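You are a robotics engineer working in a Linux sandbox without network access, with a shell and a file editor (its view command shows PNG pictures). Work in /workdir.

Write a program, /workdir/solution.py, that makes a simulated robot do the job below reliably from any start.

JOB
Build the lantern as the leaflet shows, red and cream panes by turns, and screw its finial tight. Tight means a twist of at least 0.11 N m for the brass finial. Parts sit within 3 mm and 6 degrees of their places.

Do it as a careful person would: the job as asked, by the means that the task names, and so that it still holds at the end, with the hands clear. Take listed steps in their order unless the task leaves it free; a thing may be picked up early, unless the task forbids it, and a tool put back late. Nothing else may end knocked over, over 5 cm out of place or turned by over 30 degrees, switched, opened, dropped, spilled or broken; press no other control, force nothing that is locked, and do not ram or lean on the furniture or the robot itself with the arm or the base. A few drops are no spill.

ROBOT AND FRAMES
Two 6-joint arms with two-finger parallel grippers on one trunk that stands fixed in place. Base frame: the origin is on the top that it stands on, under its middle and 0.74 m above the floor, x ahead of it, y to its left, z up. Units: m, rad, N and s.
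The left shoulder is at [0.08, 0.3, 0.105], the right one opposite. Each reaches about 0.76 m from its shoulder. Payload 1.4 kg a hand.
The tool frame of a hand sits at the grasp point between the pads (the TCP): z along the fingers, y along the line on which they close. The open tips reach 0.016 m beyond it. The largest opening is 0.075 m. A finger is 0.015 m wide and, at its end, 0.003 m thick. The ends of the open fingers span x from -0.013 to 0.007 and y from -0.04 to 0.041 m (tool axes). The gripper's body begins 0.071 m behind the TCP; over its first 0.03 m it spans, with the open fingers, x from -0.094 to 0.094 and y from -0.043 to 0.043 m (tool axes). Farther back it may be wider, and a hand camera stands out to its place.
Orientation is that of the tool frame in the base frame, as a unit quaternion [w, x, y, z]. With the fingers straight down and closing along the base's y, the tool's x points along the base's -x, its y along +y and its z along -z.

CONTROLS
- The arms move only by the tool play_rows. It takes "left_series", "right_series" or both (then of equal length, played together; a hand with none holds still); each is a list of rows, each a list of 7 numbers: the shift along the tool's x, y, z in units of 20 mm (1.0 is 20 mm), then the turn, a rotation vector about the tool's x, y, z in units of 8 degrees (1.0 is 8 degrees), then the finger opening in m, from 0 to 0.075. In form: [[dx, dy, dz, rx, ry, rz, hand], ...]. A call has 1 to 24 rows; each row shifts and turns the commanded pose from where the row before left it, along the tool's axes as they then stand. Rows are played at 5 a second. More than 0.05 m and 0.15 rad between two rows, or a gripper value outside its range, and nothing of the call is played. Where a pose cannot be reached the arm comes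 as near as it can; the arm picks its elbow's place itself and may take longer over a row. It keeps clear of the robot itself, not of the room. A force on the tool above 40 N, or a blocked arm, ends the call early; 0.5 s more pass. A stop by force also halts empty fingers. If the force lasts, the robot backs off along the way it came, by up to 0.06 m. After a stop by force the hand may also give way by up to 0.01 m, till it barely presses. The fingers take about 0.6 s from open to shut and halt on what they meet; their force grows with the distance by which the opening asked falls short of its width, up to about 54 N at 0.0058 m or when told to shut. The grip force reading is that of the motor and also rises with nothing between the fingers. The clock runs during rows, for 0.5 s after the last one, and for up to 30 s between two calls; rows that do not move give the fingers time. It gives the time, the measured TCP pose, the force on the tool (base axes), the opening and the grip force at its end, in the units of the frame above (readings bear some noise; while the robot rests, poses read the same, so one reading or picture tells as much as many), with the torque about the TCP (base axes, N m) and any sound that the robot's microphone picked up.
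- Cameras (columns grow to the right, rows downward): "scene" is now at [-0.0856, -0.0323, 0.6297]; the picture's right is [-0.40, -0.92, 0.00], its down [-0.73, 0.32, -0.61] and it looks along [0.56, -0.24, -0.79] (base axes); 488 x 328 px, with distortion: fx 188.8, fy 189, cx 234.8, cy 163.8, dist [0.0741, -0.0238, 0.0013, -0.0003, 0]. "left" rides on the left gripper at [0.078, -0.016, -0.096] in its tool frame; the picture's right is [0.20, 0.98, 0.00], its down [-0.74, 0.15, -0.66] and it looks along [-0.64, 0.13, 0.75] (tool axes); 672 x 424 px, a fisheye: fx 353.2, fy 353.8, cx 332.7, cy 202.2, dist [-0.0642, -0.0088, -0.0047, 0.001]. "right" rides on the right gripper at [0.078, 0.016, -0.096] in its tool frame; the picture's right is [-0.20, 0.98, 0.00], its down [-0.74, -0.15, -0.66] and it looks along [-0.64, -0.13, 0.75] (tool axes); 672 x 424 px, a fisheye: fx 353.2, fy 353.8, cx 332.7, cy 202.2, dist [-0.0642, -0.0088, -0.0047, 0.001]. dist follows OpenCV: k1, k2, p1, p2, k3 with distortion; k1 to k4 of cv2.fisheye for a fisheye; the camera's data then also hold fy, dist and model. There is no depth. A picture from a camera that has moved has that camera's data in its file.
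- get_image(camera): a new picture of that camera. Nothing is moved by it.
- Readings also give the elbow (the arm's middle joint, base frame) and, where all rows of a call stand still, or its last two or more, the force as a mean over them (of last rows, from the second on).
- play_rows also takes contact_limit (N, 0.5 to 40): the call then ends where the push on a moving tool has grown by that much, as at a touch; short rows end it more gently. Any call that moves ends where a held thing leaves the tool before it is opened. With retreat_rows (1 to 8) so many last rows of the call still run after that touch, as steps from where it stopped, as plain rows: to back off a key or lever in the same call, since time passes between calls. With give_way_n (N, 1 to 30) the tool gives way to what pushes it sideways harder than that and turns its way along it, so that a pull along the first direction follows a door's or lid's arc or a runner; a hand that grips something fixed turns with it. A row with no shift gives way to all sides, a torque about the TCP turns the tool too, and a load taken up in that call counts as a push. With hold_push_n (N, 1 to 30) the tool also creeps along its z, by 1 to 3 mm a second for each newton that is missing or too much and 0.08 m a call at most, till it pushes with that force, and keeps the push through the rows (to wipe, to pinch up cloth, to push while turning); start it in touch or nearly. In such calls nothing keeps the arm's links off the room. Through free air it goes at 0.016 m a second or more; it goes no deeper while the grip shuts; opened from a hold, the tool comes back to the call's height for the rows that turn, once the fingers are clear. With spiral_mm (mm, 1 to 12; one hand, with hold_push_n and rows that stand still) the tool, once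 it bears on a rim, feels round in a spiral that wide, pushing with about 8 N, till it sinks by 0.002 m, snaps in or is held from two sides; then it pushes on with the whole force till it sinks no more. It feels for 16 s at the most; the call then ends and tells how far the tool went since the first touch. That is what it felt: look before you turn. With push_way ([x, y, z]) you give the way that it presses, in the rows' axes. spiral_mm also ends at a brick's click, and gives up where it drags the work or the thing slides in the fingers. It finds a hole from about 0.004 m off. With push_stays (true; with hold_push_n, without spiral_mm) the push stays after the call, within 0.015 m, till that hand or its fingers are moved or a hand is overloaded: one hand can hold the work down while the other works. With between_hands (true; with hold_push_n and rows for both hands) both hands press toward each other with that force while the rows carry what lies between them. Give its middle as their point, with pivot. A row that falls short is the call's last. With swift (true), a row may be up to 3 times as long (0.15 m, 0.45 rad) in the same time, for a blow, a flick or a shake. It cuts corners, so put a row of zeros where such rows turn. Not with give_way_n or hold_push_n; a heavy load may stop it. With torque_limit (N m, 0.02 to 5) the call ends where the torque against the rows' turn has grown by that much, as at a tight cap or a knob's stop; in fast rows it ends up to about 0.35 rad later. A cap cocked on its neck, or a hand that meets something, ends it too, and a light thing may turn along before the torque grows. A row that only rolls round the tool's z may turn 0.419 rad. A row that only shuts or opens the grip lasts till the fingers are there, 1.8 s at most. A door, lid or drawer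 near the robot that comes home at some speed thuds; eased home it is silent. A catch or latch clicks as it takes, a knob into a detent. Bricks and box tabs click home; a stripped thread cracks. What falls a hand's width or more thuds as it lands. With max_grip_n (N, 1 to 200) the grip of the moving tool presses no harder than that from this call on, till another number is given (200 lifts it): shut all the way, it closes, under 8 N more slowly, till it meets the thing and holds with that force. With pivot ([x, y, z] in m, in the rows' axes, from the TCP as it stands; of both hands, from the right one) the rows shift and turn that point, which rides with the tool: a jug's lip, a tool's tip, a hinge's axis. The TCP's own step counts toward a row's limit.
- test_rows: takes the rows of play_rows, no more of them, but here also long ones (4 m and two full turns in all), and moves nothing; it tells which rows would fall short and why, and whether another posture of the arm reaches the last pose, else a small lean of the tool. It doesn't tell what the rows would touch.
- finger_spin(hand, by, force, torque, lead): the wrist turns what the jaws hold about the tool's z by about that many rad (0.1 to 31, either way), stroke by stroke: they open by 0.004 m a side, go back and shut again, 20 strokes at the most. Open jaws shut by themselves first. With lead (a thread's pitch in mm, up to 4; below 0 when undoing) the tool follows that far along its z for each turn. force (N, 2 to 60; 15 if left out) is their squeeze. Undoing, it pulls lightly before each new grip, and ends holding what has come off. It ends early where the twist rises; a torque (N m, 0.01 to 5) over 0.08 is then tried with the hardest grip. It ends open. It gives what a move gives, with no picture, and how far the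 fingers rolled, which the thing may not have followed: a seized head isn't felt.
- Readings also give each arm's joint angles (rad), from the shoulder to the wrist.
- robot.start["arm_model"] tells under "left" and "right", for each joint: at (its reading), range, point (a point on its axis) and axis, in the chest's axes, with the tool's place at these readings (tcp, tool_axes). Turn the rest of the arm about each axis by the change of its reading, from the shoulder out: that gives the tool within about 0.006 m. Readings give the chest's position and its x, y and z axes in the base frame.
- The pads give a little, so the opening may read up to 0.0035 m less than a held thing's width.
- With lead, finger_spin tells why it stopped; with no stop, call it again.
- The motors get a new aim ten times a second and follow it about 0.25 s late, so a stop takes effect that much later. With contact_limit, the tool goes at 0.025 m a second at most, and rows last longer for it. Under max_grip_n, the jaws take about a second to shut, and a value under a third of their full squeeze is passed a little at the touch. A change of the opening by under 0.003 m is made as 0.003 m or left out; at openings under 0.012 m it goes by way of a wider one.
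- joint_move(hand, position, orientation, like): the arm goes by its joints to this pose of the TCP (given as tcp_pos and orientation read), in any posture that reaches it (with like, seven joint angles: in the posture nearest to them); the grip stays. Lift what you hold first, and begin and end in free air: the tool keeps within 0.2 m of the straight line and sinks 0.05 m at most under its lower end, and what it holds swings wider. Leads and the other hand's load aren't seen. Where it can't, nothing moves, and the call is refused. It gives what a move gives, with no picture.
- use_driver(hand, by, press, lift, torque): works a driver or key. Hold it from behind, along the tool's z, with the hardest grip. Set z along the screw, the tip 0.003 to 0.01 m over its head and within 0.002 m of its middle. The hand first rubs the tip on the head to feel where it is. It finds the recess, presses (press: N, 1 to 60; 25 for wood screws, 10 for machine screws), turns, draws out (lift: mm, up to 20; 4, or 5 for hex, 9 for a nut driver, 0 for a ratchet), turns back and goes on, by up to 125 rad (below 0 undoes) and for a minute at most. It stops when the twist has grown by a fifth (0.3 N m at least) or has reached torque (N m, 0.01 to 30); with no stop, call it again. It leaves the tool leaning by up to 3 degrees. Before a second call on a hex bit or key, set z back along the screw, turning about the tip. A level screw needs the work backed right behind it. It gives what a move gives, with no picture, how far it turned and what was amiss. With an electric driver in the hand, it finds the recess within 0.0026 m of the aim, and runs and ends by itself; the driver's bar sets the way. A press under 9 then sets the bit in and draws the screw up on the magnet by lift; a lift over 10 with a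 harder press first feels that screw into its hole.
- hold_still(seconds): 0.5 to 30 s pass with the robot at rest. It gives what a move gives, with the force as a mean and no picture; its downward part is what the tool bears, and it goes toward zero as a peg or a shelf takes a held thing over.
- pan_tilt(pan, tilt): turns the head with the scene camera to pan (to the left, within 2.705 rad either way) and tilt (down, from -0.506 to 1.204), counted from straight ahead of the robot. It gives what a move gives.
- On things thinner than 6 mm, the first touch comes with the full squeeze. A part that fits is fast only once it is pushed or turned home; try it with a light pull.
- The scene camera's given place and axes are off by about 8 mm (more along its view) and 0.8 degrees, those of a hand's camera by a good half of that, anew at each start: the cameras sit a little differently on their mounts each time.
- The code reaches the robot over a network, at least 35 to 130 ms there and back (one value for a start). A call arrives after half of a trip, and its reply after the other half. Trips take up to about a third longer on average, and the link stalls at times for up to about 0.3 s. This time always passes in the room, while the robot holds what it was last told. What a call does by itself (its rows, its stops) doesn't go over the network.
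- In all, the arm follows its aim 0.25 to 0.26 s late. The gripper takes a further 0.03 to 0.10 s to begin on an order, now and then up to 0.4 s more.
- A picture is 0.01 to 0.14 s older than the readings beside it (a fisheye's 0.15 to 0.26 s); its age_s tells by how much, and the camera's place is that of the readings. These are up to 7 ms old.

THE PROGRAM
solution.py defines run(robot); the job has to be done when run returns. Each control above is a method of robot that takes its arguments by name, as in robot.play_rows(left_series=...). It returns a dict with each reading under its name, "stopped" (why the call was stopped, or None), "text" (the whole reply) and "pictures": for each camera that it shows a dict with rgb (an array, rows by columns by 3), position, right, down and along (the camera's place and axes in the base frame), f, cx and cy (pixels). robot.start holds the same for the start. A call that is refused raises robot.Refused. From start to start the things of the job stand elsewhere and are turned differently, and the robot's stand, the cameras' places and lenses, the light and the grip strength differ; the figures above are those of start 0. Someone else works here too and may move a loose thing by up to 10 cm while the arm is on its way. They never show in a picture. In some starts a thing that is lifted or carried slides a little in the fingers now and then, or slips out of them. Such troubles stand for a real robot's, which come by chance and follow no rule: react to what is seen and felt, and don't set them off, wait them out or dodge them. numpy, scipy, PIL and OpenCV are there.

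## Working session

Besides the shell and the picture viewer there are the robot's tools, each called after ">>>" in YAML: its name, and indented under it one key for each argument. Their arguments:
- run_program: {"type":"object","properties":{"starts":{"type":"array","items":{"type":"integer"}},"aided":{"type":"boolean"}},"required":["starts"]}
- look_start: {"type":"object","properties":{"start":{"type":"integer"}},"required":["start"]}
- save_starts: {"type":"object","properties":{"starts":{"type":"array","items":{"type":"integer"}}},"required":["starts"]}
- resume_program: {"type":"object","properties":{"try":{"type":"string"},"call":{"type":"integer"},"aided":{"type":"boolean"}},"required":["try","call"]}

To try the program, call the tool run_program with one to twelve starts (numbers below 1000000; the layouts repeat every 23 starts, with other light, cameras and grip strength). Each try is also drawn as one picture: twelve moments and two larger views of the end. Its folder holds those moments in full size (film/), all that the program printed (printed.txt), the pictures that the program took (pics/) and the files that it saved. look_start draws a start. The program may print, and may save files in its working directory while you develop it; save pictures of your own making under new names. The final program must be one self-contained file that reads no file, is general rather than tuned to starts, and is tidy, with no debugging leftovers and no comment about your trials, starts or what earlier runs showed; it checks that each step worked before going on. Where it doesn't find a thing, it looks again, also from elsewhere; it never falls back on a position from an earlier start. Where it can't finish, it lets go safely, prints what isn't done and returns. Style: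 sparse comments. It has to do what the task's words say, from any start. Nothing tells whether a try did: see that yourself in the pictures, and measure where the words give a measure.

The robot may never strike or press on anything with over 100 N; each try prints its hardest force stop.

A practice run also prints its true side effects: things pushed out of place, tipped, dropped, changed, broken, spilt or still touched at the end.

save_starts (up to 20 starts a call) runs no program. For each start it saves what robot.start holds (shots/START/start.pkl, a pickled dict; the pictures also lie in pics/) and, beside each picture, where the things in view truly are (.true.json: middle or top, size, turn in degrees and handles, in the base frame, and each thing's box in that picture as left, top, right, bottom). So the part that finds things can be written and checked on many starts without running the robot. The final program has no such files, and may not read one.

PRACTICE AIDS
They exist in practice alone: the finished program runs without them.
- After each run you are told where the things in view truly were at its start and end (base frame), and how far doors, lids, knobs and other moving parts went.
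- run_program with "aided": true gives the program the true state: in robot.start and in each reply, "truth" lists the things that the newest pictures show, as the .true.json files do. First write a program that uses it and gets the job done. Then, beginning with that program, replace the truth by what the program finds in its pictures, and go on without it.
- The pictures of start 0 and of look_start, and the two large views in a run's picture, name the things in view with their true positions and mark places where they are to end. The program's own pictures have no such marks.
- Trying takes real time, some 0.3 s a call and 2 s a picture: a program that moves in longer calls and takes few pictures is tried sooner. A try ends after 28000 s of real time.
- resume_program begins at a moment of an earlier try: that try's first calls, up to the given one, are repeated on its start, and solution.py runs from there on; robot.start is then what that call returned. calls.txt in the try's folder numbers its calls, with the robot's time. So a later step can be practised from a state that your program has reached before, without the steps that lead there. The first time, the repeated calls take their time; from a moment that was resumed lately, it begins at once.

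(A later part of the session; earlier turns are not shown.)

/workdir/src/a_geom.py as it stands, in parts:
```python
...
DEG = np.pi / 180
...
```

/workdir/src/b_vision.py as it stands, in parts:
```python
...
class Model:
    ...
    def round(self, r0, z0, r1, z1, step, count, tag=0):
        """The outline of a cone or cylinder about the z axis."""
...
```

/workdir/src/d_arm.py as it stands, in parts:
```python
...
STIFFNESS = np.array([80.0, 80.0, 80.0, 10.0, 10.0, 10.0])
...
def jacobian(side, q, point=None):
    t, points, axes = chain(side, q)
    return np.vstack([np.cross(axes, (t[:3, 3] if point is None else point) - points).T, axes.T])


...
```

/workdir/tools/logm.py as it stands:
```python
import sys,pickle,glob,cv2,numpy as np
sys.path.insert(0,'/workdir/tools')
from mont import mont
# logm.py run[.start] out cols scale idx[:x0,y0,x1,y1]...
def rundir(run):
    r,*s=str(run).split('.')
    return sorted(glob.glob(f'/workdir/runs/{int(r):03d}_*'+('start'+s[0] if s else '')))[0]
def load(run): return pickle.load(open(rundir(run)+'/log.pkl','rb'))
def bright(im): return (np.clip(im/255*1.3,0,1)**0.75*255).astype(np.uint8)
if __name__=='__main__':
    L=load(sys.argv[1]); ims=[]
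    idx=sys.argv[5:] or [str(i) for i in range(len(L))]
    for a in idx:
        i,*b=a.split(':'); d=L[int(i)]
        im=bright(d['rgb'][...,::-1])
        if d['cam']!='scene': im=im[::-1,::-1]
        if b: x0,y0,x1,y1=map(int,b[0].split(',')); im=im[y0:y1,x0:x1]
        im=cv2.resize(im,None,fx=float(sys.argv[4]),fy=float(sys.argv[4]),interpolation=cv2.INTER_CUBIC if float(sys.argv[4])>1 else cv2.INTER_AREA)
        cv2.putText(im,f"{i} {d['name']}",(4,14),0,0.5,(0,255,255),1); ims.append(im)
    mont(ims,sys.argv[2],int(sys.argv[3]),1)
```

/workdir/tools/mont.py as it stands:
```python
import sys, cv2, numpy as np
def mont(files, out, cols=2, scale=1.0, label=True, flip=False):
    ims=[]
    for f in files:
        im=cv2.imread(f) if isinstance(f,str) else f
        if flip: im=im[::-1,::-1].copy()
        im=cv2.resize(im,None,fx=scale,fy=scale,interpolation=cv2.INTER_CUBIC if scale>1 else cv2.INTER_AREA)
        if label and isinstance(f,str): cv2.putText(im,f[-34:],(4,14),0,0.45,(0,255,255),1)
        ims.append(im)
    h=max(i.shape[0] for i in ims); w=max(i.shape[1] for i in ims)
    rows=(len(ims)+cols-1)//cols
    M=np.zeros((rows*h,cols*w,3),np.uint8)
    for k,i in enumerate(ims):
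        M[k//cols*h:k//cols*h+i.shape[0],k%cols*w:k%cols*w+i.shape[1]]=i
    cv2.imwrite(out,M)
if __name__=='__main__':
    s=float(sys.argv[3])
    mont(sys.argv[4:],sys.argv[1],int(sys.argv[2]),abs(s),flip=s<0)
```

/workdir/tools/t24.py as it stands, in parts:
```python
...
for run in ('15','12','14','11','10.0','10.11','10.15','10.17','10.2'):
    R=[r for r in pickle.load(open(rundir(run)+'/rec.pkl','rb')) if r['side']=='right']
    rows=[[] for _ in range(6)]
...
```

View /workdir/view/a.png

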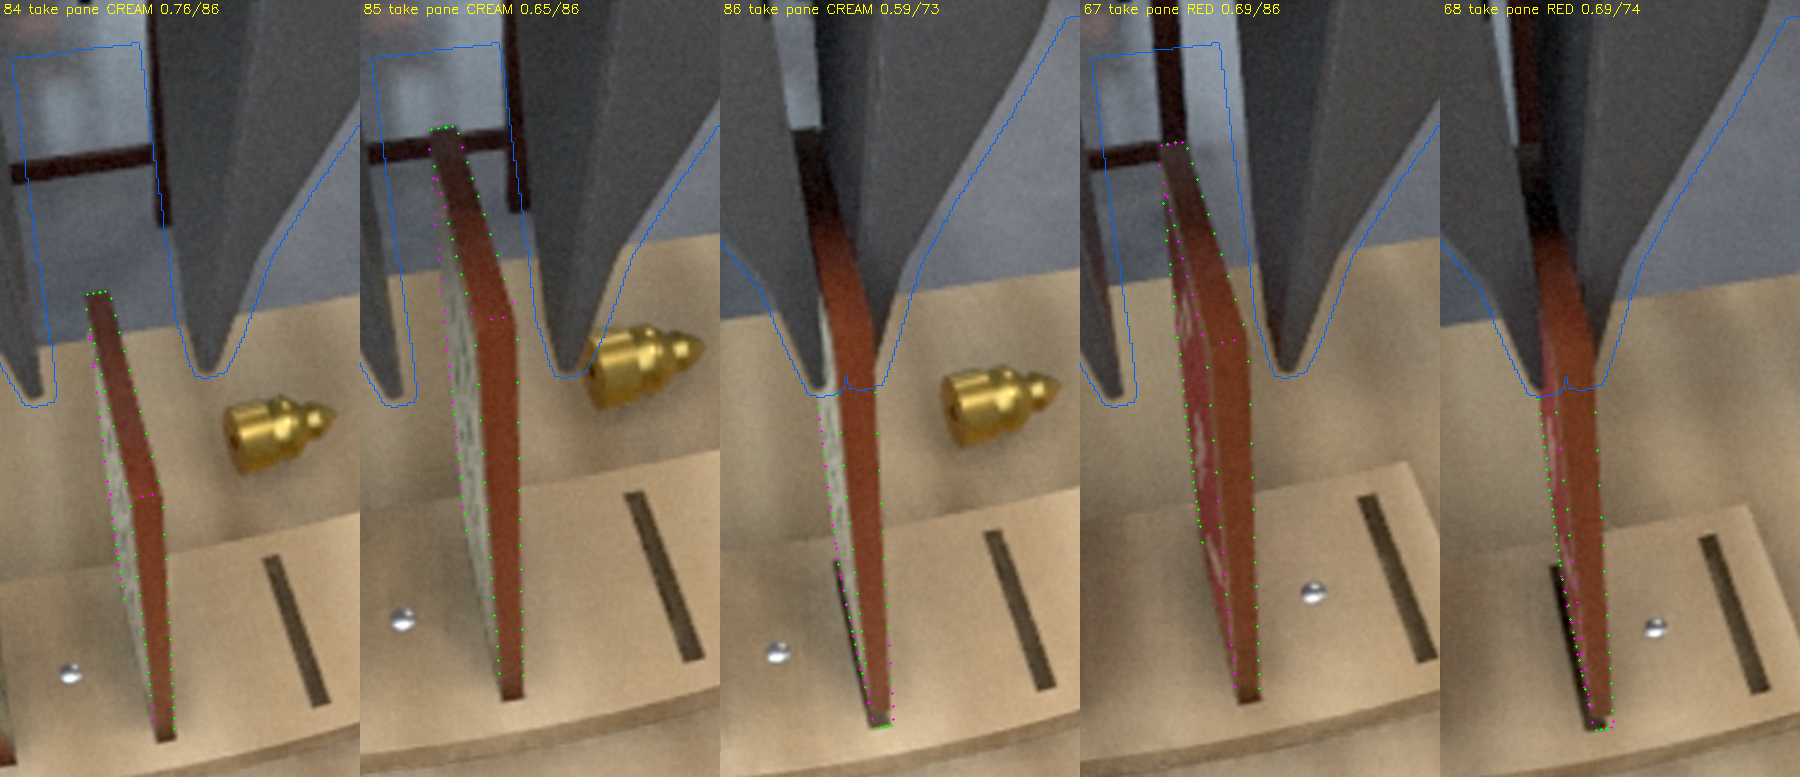

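View /workdir/view/b.png

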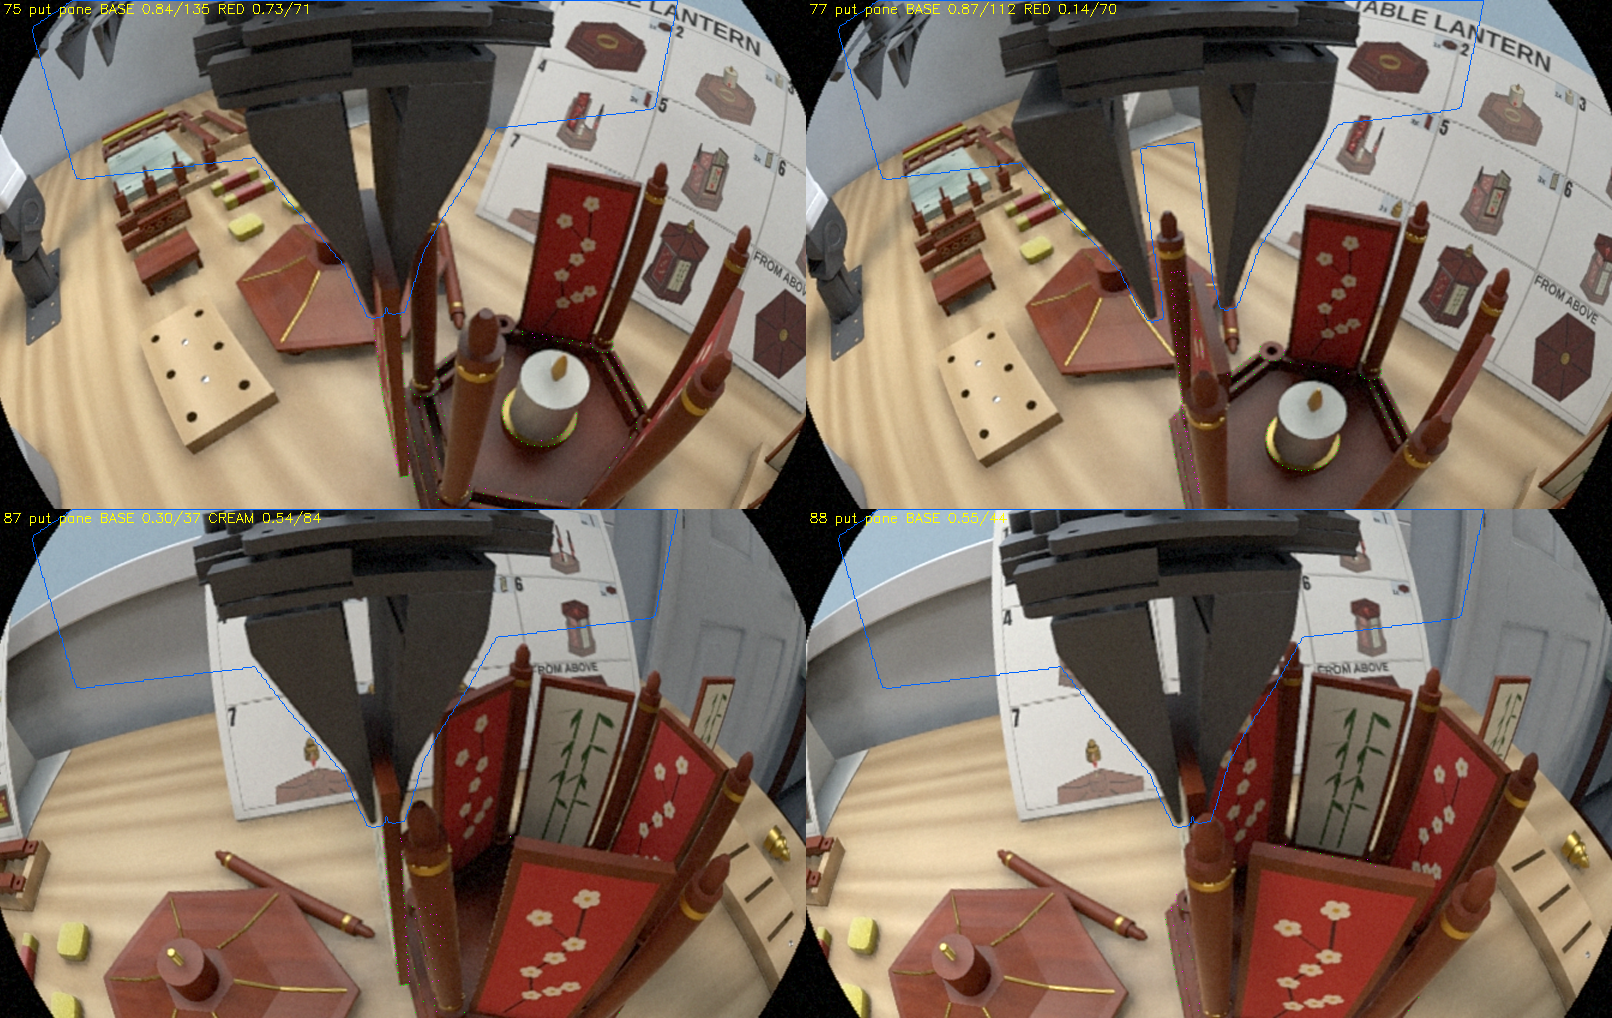

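```bash
cd /workdir/tools; cat > rec.py <<'E'
from core import *
R=[r for r in pickle.load(open(rundir(sys.argv[1])+'/rec.pkl','rb')) if r['side']=='right' and float(sys.argv[2])<=r['t']<=float(sys.argv[3])]
f=lambda v,n=2:' '.join('%6.*f'%(n,x) for x in v)
for r in R: print('%6.1f'%r['t'],r['name'][:9],'q',f(r['q']/DEG,1),'| lag',f((r['aim']-r['q'])/DEG) if r['aim'] is not None else None,'| p',f(r['tool'][:3,3]*1e3,1),'F',f(r['f'],0).replace('    ',' '),r['g'],*[e[:150] for e in r['extra']])
E
python3 rec.py 18 177 198 | cut -c1-170
```

```text
 177.3 put post q   28.1   29.6   54.2   83.2   89.1    2.4 | lag   0.15   0.86  -0.27   0.46   0.85   1.05 | p  398.2 -115.6  175.7 F  -2  -2  -2 0.0117
 178.7 put post q   28.4   29.1   56.7   81.9   89.2    2.6 | lag   0.47  -2.00   1.53  -1.60   0.79   0.88 | p  396.0 -116.3  168.7 F   5   2   2 0.0117
 179.6 put post q   28.6   28.9   57.1   81.1   89.1    2.6 | lag   0.44   1.23  -0.62  -1.16   0.10   0.00 | p  397.0 -114.2  168.4 F  -3  -2  -1 0.0117
 180.4 put post q   28.3   28.9   56.9   81.3   89.1    2.5 | lag  -0.10  -0.19   0.81  -0.23  -0.02   0.06 | p  397.1 -114.6  169.3 F   0   0   1 0.0117
 181.2 put post q   28.3   29.1   56.9   81.2   89.0    2.5 | lag   0.00   0.83  -0.23   0.11   0.10   0.00 | p  397.5 -114.1  167.8 F  -4  -2  -3 0.0117
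 182.0 put post q   28.0   29.2   56.8   81.3   89.0    2.5 | lag  -0.10  -0.30   0.75  -0.11  -0.02   0.00 | p  398.5 -115.7  167.6 F  -0   0  -0 0.0117
 182.8 put post q   28.2   29.2   56.8   81.3   89.0    2.5 | lag   0.25  -0.19   0.91   0.00  -0.02   0.00 | p  398.4 -115.5  167.6 F   0  -0  -0 0.0117
 183.6 put post q   28.3   29.2   56.7   81.3   89.0    2.5 | lag   0.29  -0.19   1.13   0.00  -0.02   0.00 | p  398.4 -115.3  167.8 F   2   1   1 0.0117
 184.4 put post q   28.4   29.2   57.6   81.3   89.0    2.5 | lag   0.30  -0.19   0.46   0.00  -0.02   0.00 | p  396.0 -115.8  164.4 F   3   2   3 0.0117
 185.2 put post q   28.3   29.1   57.6   81.4   89.1    2.5 | lag   0.11  -1.47  -0.22  -1.02  -0.13   0.00 | p  395.7 -116.4  165.1 F  -1  -1  -2 0.0117
 186.1 put post q   28.4   29.1   57.5   81.4   89.1    2.5 | lag   0.26  -1.78  -0.17  -1.42  -0.02   0.00 | p  395.8 -116.2  165.3 F  -0  -0  -2 0.0117
 186.9 put post q   28.4   29.1   57.5   81.2   89.1    2.5 | lag   0.36  -2.06  -0.22  -1.56  -0.02   0.00 | p  396.5 -115.8  165.3 F   0   0  -2 0.0117
 187.7 put post q   28.4   29.0   57.4   80.7   89.1    2.5 | lag   0.46  -2.23  -0.11  -1.30  -0.02   0.00 | p  398.4 -114.8  166.4 F   2  -1  -2 0.0117
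 188.5 put post q   28.5   28.8   57.3   80.7   89.0    2.5 | lag   0.50  -2.40   0.90   0.00   0.10   0.00 | p  398.2 -114.1  168.0 F   1   0  -0 0.0117
 189.3 put post q   28.4   28.5   57.4   80.7   89.0    2.5 | lag   0.06  -2.27   1.18   0.00  -0.02   0.00 | p  397.6 -114.5  169.7 F   2   1   1 0.0117
 190.2 put post q   28.3   28.5   57.6   80.6   89.0    2.5 | lag   0.11  -0.19   1.32   0.06  -0.02   0.00 | p  397.5 -114.8  169.1 F   0   0   0 0.0117
 191.3 put post q   28.3   28.5   57.6   80.7   89.0    2.5 | lag   0.11  -0.19   1.32   0.00  -0.02   0.00 | p  397.4 -114.9  169.1 F  -0  -0   0 0.0117
 192.3 put post q   28.2   28.6   57.7   81.0   89.0    2.5 | lag   0.11   0.89  -0.34   0.44  -0.02   0.00 | p  396.2 -115.7  167.9 F  -4  -3  -2 0.0117
 193.1 put post q   28.4   28.6   56.2   81.3   89.0    2.5 | lag   0.13  -0.19   0.39  -0.29  -0.02   0.00 | p  398.6 -114.0  174.0 F  -4  -1  -3 0.0117
 193.9 put post q   28.3   29.4   56.0   81.9   89.0    2.5 | lag   0.11   0.73   0.00   0.44  -0.02   0.00 | p  398.0 -114.5  169.8 F  -5  -2  -3 0.0117
 194.9 put post q   28.2   30.1   55.3   82.8   89.0    2.5 | lag   0.11   0.40   0.46  -0.19  -0.02   0.00 | p  397.1 -115.2  168.3 F  -4  -2  -2 0.0117
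 195.8 put post q   28.3   30.6   53.9   82.9   89.0    2.5 | lag   0.24   0.60   0.11  -0.11  -0.02   0.00 | p  400.5 -113.1  170.6 F  -4  -3  -2 0.0117
 196.7 put post q   28.2   31.2   53.7   83.7   89.0    2.5 | lag   0.11   0.55   0.01   0.17  -0.02   0.00 | p  398.9 -114.2  167.6 F  -4  -2  -3 0.0117
 197.5 put post q   28.3   31.2   52.2   83.9   89.0    2.5 | lag   0.24  -0.19   0.39  -0.17  -0.02   0.00 | p  401.7 -112.5  173.6 F  -2  -2  -2 0.0117
```

```bash
cd /workdir/tools; cat > t25.py <<'E'
from core import *
R=[r for r in pickle.load(open(rundir(sys.argv[1])+'/rec.pkl','rb')) if r['side']=='right' and r['aim'] is not None]
grp=[]
for r in R:
    J=jacobian('right',r['q']); off=(J.T@np.r_[r['f'],r['T']]/STIFFNESS+(r['aim']-r['q']))/DEG
    if not grp or grp[-1][0]!=r['name']: grp.append((r['name'],[]))
    grp[-1][1].append(np.r_[r['t'],off,r['q']/DEG])
for n,g in grp:
    g=np.array(g)[-12:]; print('%-12s t %4.0f n %2d'%(n,g[0,0],len(g)),np.median(g[:,1:7],0).round(2),'sd',g[:,1:7].std(0).round(1),'q',np.median(g[:,7:],0).round())
E
python3 t25.py 18
```

```text
survey       t   28 n 12 [ 0.23 -0.24 -0.02 -0.48 -0.17  0.24] sd [0.3 0.9 0.4 3.1 0.8 0.6] q [  6.  -4.  98.  71.  93. -68.]
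take candle  t   87 n  6 [-0.01  0.29 -0.09 -0.5   0.   -0.01] sd [0.2 0.3 0.5 0.8 0.2 0.4] q [-70. -20. 139.  51.  93.  23.]
put candle   t  105 n 10 [0.43 0.15 0.49 1.12 0.26 0.07] sd [1.6 3.3 0.7 4.4 0.8 3. ] q [23. 16. 97. 57. 89. -4.]
take post    t  126 n  7 [ 0.06  0.74  0.1   2.33 -0.05 -0.  ] sd [0.1 0.9 0.4 3.2 0.7 0.3] q [64.  9. 92. 67. 87. -8.]
put post     t  144 n 12 [ 0.09 -0.22  0.33  0.26 -0.37  0.07] sd [0.1 1.3 0.7 4.  0.5 0.2] q [18. 31. 55. 82. 90.  7.]
take post    t  164 n  7 [0.19 0.98 0.27 2.45 0.17 0.17] sd [0.1 1.2 0.3 3.9 0.5 0.3] q [ 57.  13.  86.  68.  86. -15.]
put post     t  199 n 12 [-0.    0.57  0.54  2.79  0.16 -0.06] sd [0.1 1.5 0.4 4.6 0.5 0.3] q [28. 33. 50. 85. 89.  3.]
take post    t  219 n  7 [0.17 0.97 0.58 3.39 0.36 0.09] sd [0.2 1.  0.4 4.7 0.4 0.3] q [67. 18. 80. 69. 88. -5.]
put post     t  237 n 12 [-0.08 -1.67  0.63 -1.23  0.18 -0.1 ] sd [0.2 1.6 0.4 4.5 0.5 0.2] q [10. 19. 73. 77. 89.  0.]
take post    t  257 n  7 [-0.07  1.09  0.69  4.53 -0.44  0.01] sd [0.2 1.3 0.3 4.4 0.5 0.4] q [ 61.  23.  74.  72.  87. -11.]
put post     t  272 n 12 [0.01 0.74 0.26 2.18 0.19 0.08] sd [0.2 1.1 0.3 3.2 0.5 0.4] q [35. 14. 78. 76. 88. -5.]
take post    t  292 n  6 [0.23 1.1  0.3  4.39 0.11 0.12] sd [0.2 1.3 0.3 5.1 0.5 0.4] q [70. 28. 65. 73. 88. -2.]
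put post     t  307 n 12 [ 0.05  0.86  0.56  1.2  -0.1   0.11] sd [0.4 4.1 1.4 2.8 0.7 0.9] q [13.  1. 92. 74. 89.  2.]
take post    t  328 n  8 [ 0.02  0.97  1.37  6.04  0.2  -0.19] sd [0.2 1.4 0.5 4.7 0.5 0.4] q [63. 35. 54. 78. 90.  6.]
put post     t  349 n 12 [-0.11  0.15  0.65  1.3   0.31 -0.16] sd [0.1 0.8 0.6 3.1 0.3 0.3] q [28.  1. 92. 75. 89.  3.]
take pane    t  370 n 10 [-0.06 -0.25  0.57 -1.4  -0.03  0.02] sd [0.2 0.5 0.5 1.4 0.7 0.3] q [-31. -21. 121.  72.  98.  61.]
put pane     t  455 n 12 [ 0.03  1.02  0.59  1.6   0.3  -0.33] sd [0.2 1.6 0.3 4.4 0.7 0.8] q [21. 27. 63. 85. 99. 86.]
take pane    t  474 n  6 [-0.35  0.57  0.1   1.31  0.37 -0.77] sd [0.2 0.5 0.3 2.6 0.4 0.4] q [-25. -11. 114.  71.  99.  67.]
put pane     t  531 n 12 [-0.02  1.23  0.22  1.99  0.25 -0.13] sd [0.2 1.  0.4 3.2 0.5 0.2] q [11.  8. 88. 72. 92. 14.]
take pane    t  549 n  8 [-0.14 -0.22  0.5  -0.61  0.14 -0.28] sd [0.1 0.9 0.4 3.  0.6 0.6] q [-21.  -2. 106.  71.  99.  71.]
put pane     t  626 n 12 [ 0.08  1.04  0.3   2.24 -0.52  0.19] sd [0.2 1.  0.3 3.3 0.6 0.5] q [ 33.   5.  92.  72.  85. -23.]
take pane    t  646 n  8 [ 0.16  0.9   0.13  1.07  0.05 -0.31] sd [0.1 0.8 0.4 2.4 0.6 0.6] q [-18.   7.  96.  71.  99.  74.]
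put pane     t  678 n 12 [0.04 0.09 0.36 0.46 0.07 0.11] sd [0.2 1.4 0.3 4.2 0.4 0.8] q [ 15.  22.  70.  78.  83. -40.]
take pane    t  698 n  9 [-0.01  1.04 -0.05  0.67  0.48  0.14] sd [0.2 1.3 0.5 4.  0.6 0.6] q [-16.  17.  84.  74.  99.  77.]
put pane     t  717 n 12 [ 0.02  0.05  0.4  -0.42 -0.26 -0.13] sd [0.3 1.1 0.5 3.5 0.4 0.7] q [31. 18. 75. 74. 96. 35.]
```

```bash
cd /workdir; ls -la . src dev tools; wc -l src/*.py dev/*.py
```

```text
.:
total 120
drwxr-xr-x 11 agent agent  4096 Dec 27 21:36 .
drwxr-xr-x 22 root  root   4096 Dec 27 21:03 ..
drwxr-xr-x  2 agent agent  4096 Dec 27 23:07 __pycache__
drwxr-xr-x  2 agent agent  4096 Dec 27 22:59 dev
drwxr-xr-x  2 agent agent  4096 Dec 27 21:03 pics
drwxr-xr-x 23 agent agent  4096 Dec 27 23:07 runs
drwxr-xr-x 15 agent agent  4096 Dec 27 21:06 shots
-rw-r--r--  1 agent agent 74143 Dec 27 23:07 solution.py
drwxr-xr-x  2 agent agent  4096 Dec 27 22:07 src
drwxr-xr-x  3 agent agent  4096 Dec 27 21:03 start0
drwxr-xr-x  2 agent agent  4096 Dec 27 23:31 tools
drwxr-xr-x  2 agent agent  4096 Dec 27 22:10 view

dev:
total 72
drwxr-xr-x  2 agent agent 4096 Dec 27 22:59 .
drwxr-xr-x 11 agent agent 4096 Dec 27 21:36 ..
-rw-r--r--  1 agent agent 1701 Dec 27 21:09 e1.py
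-rw-r--r--  1 agent agent 1943 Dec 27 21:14 e2.py
-rw-r--r--  1 agent agent 1683 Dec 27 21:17 e3.py
-rw-r--r--  1 agent agent 1161 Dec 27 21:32 e4.py
-rw-r--r--  1 agent agent 1638 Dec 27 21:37 e5.py
-rw-r--r--  1 agent agent  807 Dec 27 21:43 e6.py
-rw-r--r--  1 agent agent 4530 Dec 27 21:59 e7.py
-rw-r--r--  1 agent agent 1865 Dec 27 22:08 e8.py
-rw-r--r--  1 agent agent  791 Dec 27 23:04 e9.py
-rw-r--r--  1 agent agent 2613 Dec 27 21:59 hooks.py
-rw-r--r--  1 agent agent 4847 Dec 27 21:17 lib0.py
-rw-r--r--  1 agent agent 2144 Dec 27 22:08 lib1.py
-rw-r--r--  1 agent agent 6723 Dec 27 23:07 p1.py

src:
total 88
drwxr-xr-x  2 agent agent  4096 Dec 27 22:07 .
drwxr-xr-x 11 agent agent  4096 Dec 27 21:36 ..
-rw-r--r--  1 agent agent  4694 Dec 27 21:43 a_geom.py
-rw-r--r--  1 agent agent 15664 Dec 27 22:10 b_vision.py
-rw-r--r--  1 agent agent  7986 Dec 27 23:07 c_models.py
-rw-r--r--  1 agent agent 10509 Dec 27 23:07 d_arm.py
-rw-r--r--  1 agent agent  9555 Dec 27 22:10 e_find.py
-rw-r--r--  1 agent agent  5379 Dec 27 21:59 f_plan.py
-rw-r--r--  1 agent agent  6891 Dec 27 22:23 g_work.py
-rw-r--r--  1 agent agent  4129 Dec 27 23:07 h_hand.py

tools:
total 164
drwxr-xr-x  2 agent agent 4096 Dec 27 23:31 .
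drwxr-xr-x 11 agent agent 4096 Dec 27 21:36 ..
-rwxr-xr-x  1 agent agent  182 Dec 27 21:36 build.sh
-rw-r--r--  1 agent agent 2640 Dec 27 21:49 bundle.py
-rw-r--r--  1 agent agent 1789 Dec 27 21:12 cam.py
-rw-r--r--  1 agent agent 1835 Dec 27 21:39 core.py
-rw-r--r--  1 agent agent  508 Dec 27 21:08 crop.py
-rw-r--r--  1 agent agent 6368 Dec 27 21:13 fitbase0.py
-rw-r--r--  1 agent agent 1002 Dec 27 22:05 fits.py
-rw-r--r--  1 agent agent 1342 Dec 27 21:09 kin.py
-rw-r--r--  1 agent agent 1045 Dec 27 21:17 logm.py
-rw-r--r--  1 agent agent  832 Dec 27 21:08 mont.py
-rw-r--r--  1 agent agent 1408 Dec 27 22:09 off.py
-rw-r--r--  1 agent agent  452 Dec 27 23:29 rec.py
-rw-r--r--  1 agent agent  955 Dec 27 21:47 rect.py
-rw-r--r--  1 agent agent 1257 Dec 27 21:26 t1.py
-rw-r--r--  1 agent agent 1332 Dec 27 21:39 t10.py
-rw-r--r--  1 agent agent 1703 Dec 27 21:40 t11.py
-rw-r--r--  1 agent agent  683 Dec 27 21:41 t12.py
-rw-r--r--  1 agent agent  649 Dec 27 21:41 t13.py
-rw-r--r--  1 agent agent 1305 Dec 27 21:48 t14.py
-rw-r--r--  1 agent agent 1585 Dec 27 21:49 t15.py
-rw-r--r--  1 agent agent 1241 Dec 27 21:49 t16.py
-rw-r--r--  1 agent agent 1825 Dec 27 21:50 t17.py
-rw-r--r--  1 agent agent  721 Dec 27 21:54 t18.py
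-rw-r--r--  1 agent agent 2019 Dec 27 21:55 t19.py
-rw-r--r--  1 agent agent 2648 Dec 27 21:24 t2.py
-rw-r--r--  1 agent agent 1354 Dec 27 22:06 t20.py
-rw-r--r--  1 agent agent  550 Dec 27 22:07 t21.py
-rw-r--r--  1 agent agent  696 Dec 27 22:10 t22.py
-rw-r--r--  1 agent agent  540 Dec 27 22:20 t23.py
-rw-r--r--  1 agent agent 1150 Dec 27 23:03 t24.py
-rw-r--r--  1 agent agent  552 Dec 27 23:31 t25.py
-rw-r--r--  1 agent agent 3323 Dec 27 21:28 t3.py
-rw-r--r--  1 agent agent  758 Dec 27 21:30 t4.py
-rw-r--r--  1 agent agent  765 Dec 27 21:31 t5.py
-rw-r--r--  1 agent agent  538 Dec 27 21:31 t6.py
-rw-r--r--  1 agent agent  369 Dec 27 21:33 t7.py
-rw-r--r--  1 agent agent  436 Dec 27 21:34 t8.py
-rw-r--r--  1 agent agent  563 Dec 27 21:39 t9.py
  171 src/a_geom.py
  345 src/b_vision.py
  179 src/c_models.py
  236 src/d_arm.py
  195 src/e_find.py
  120 src/f_plan.py
  143 src/g_work.py
   98 src/h_hand.py
   35 dev/e1.py
   36 dev/e2.py
   31 dev/e3.py
   23 dev/e4.py
   26 dev/e5.py
   10 dev/e6.py
   67 dev/e7.py
   28 dev/e8.py
   12 dev/e9.py
   43 dev/hooks.py
   89 dev/lib0.py
   32 dev/lib1.py
   99 dev/p1.py
 2018 total
```

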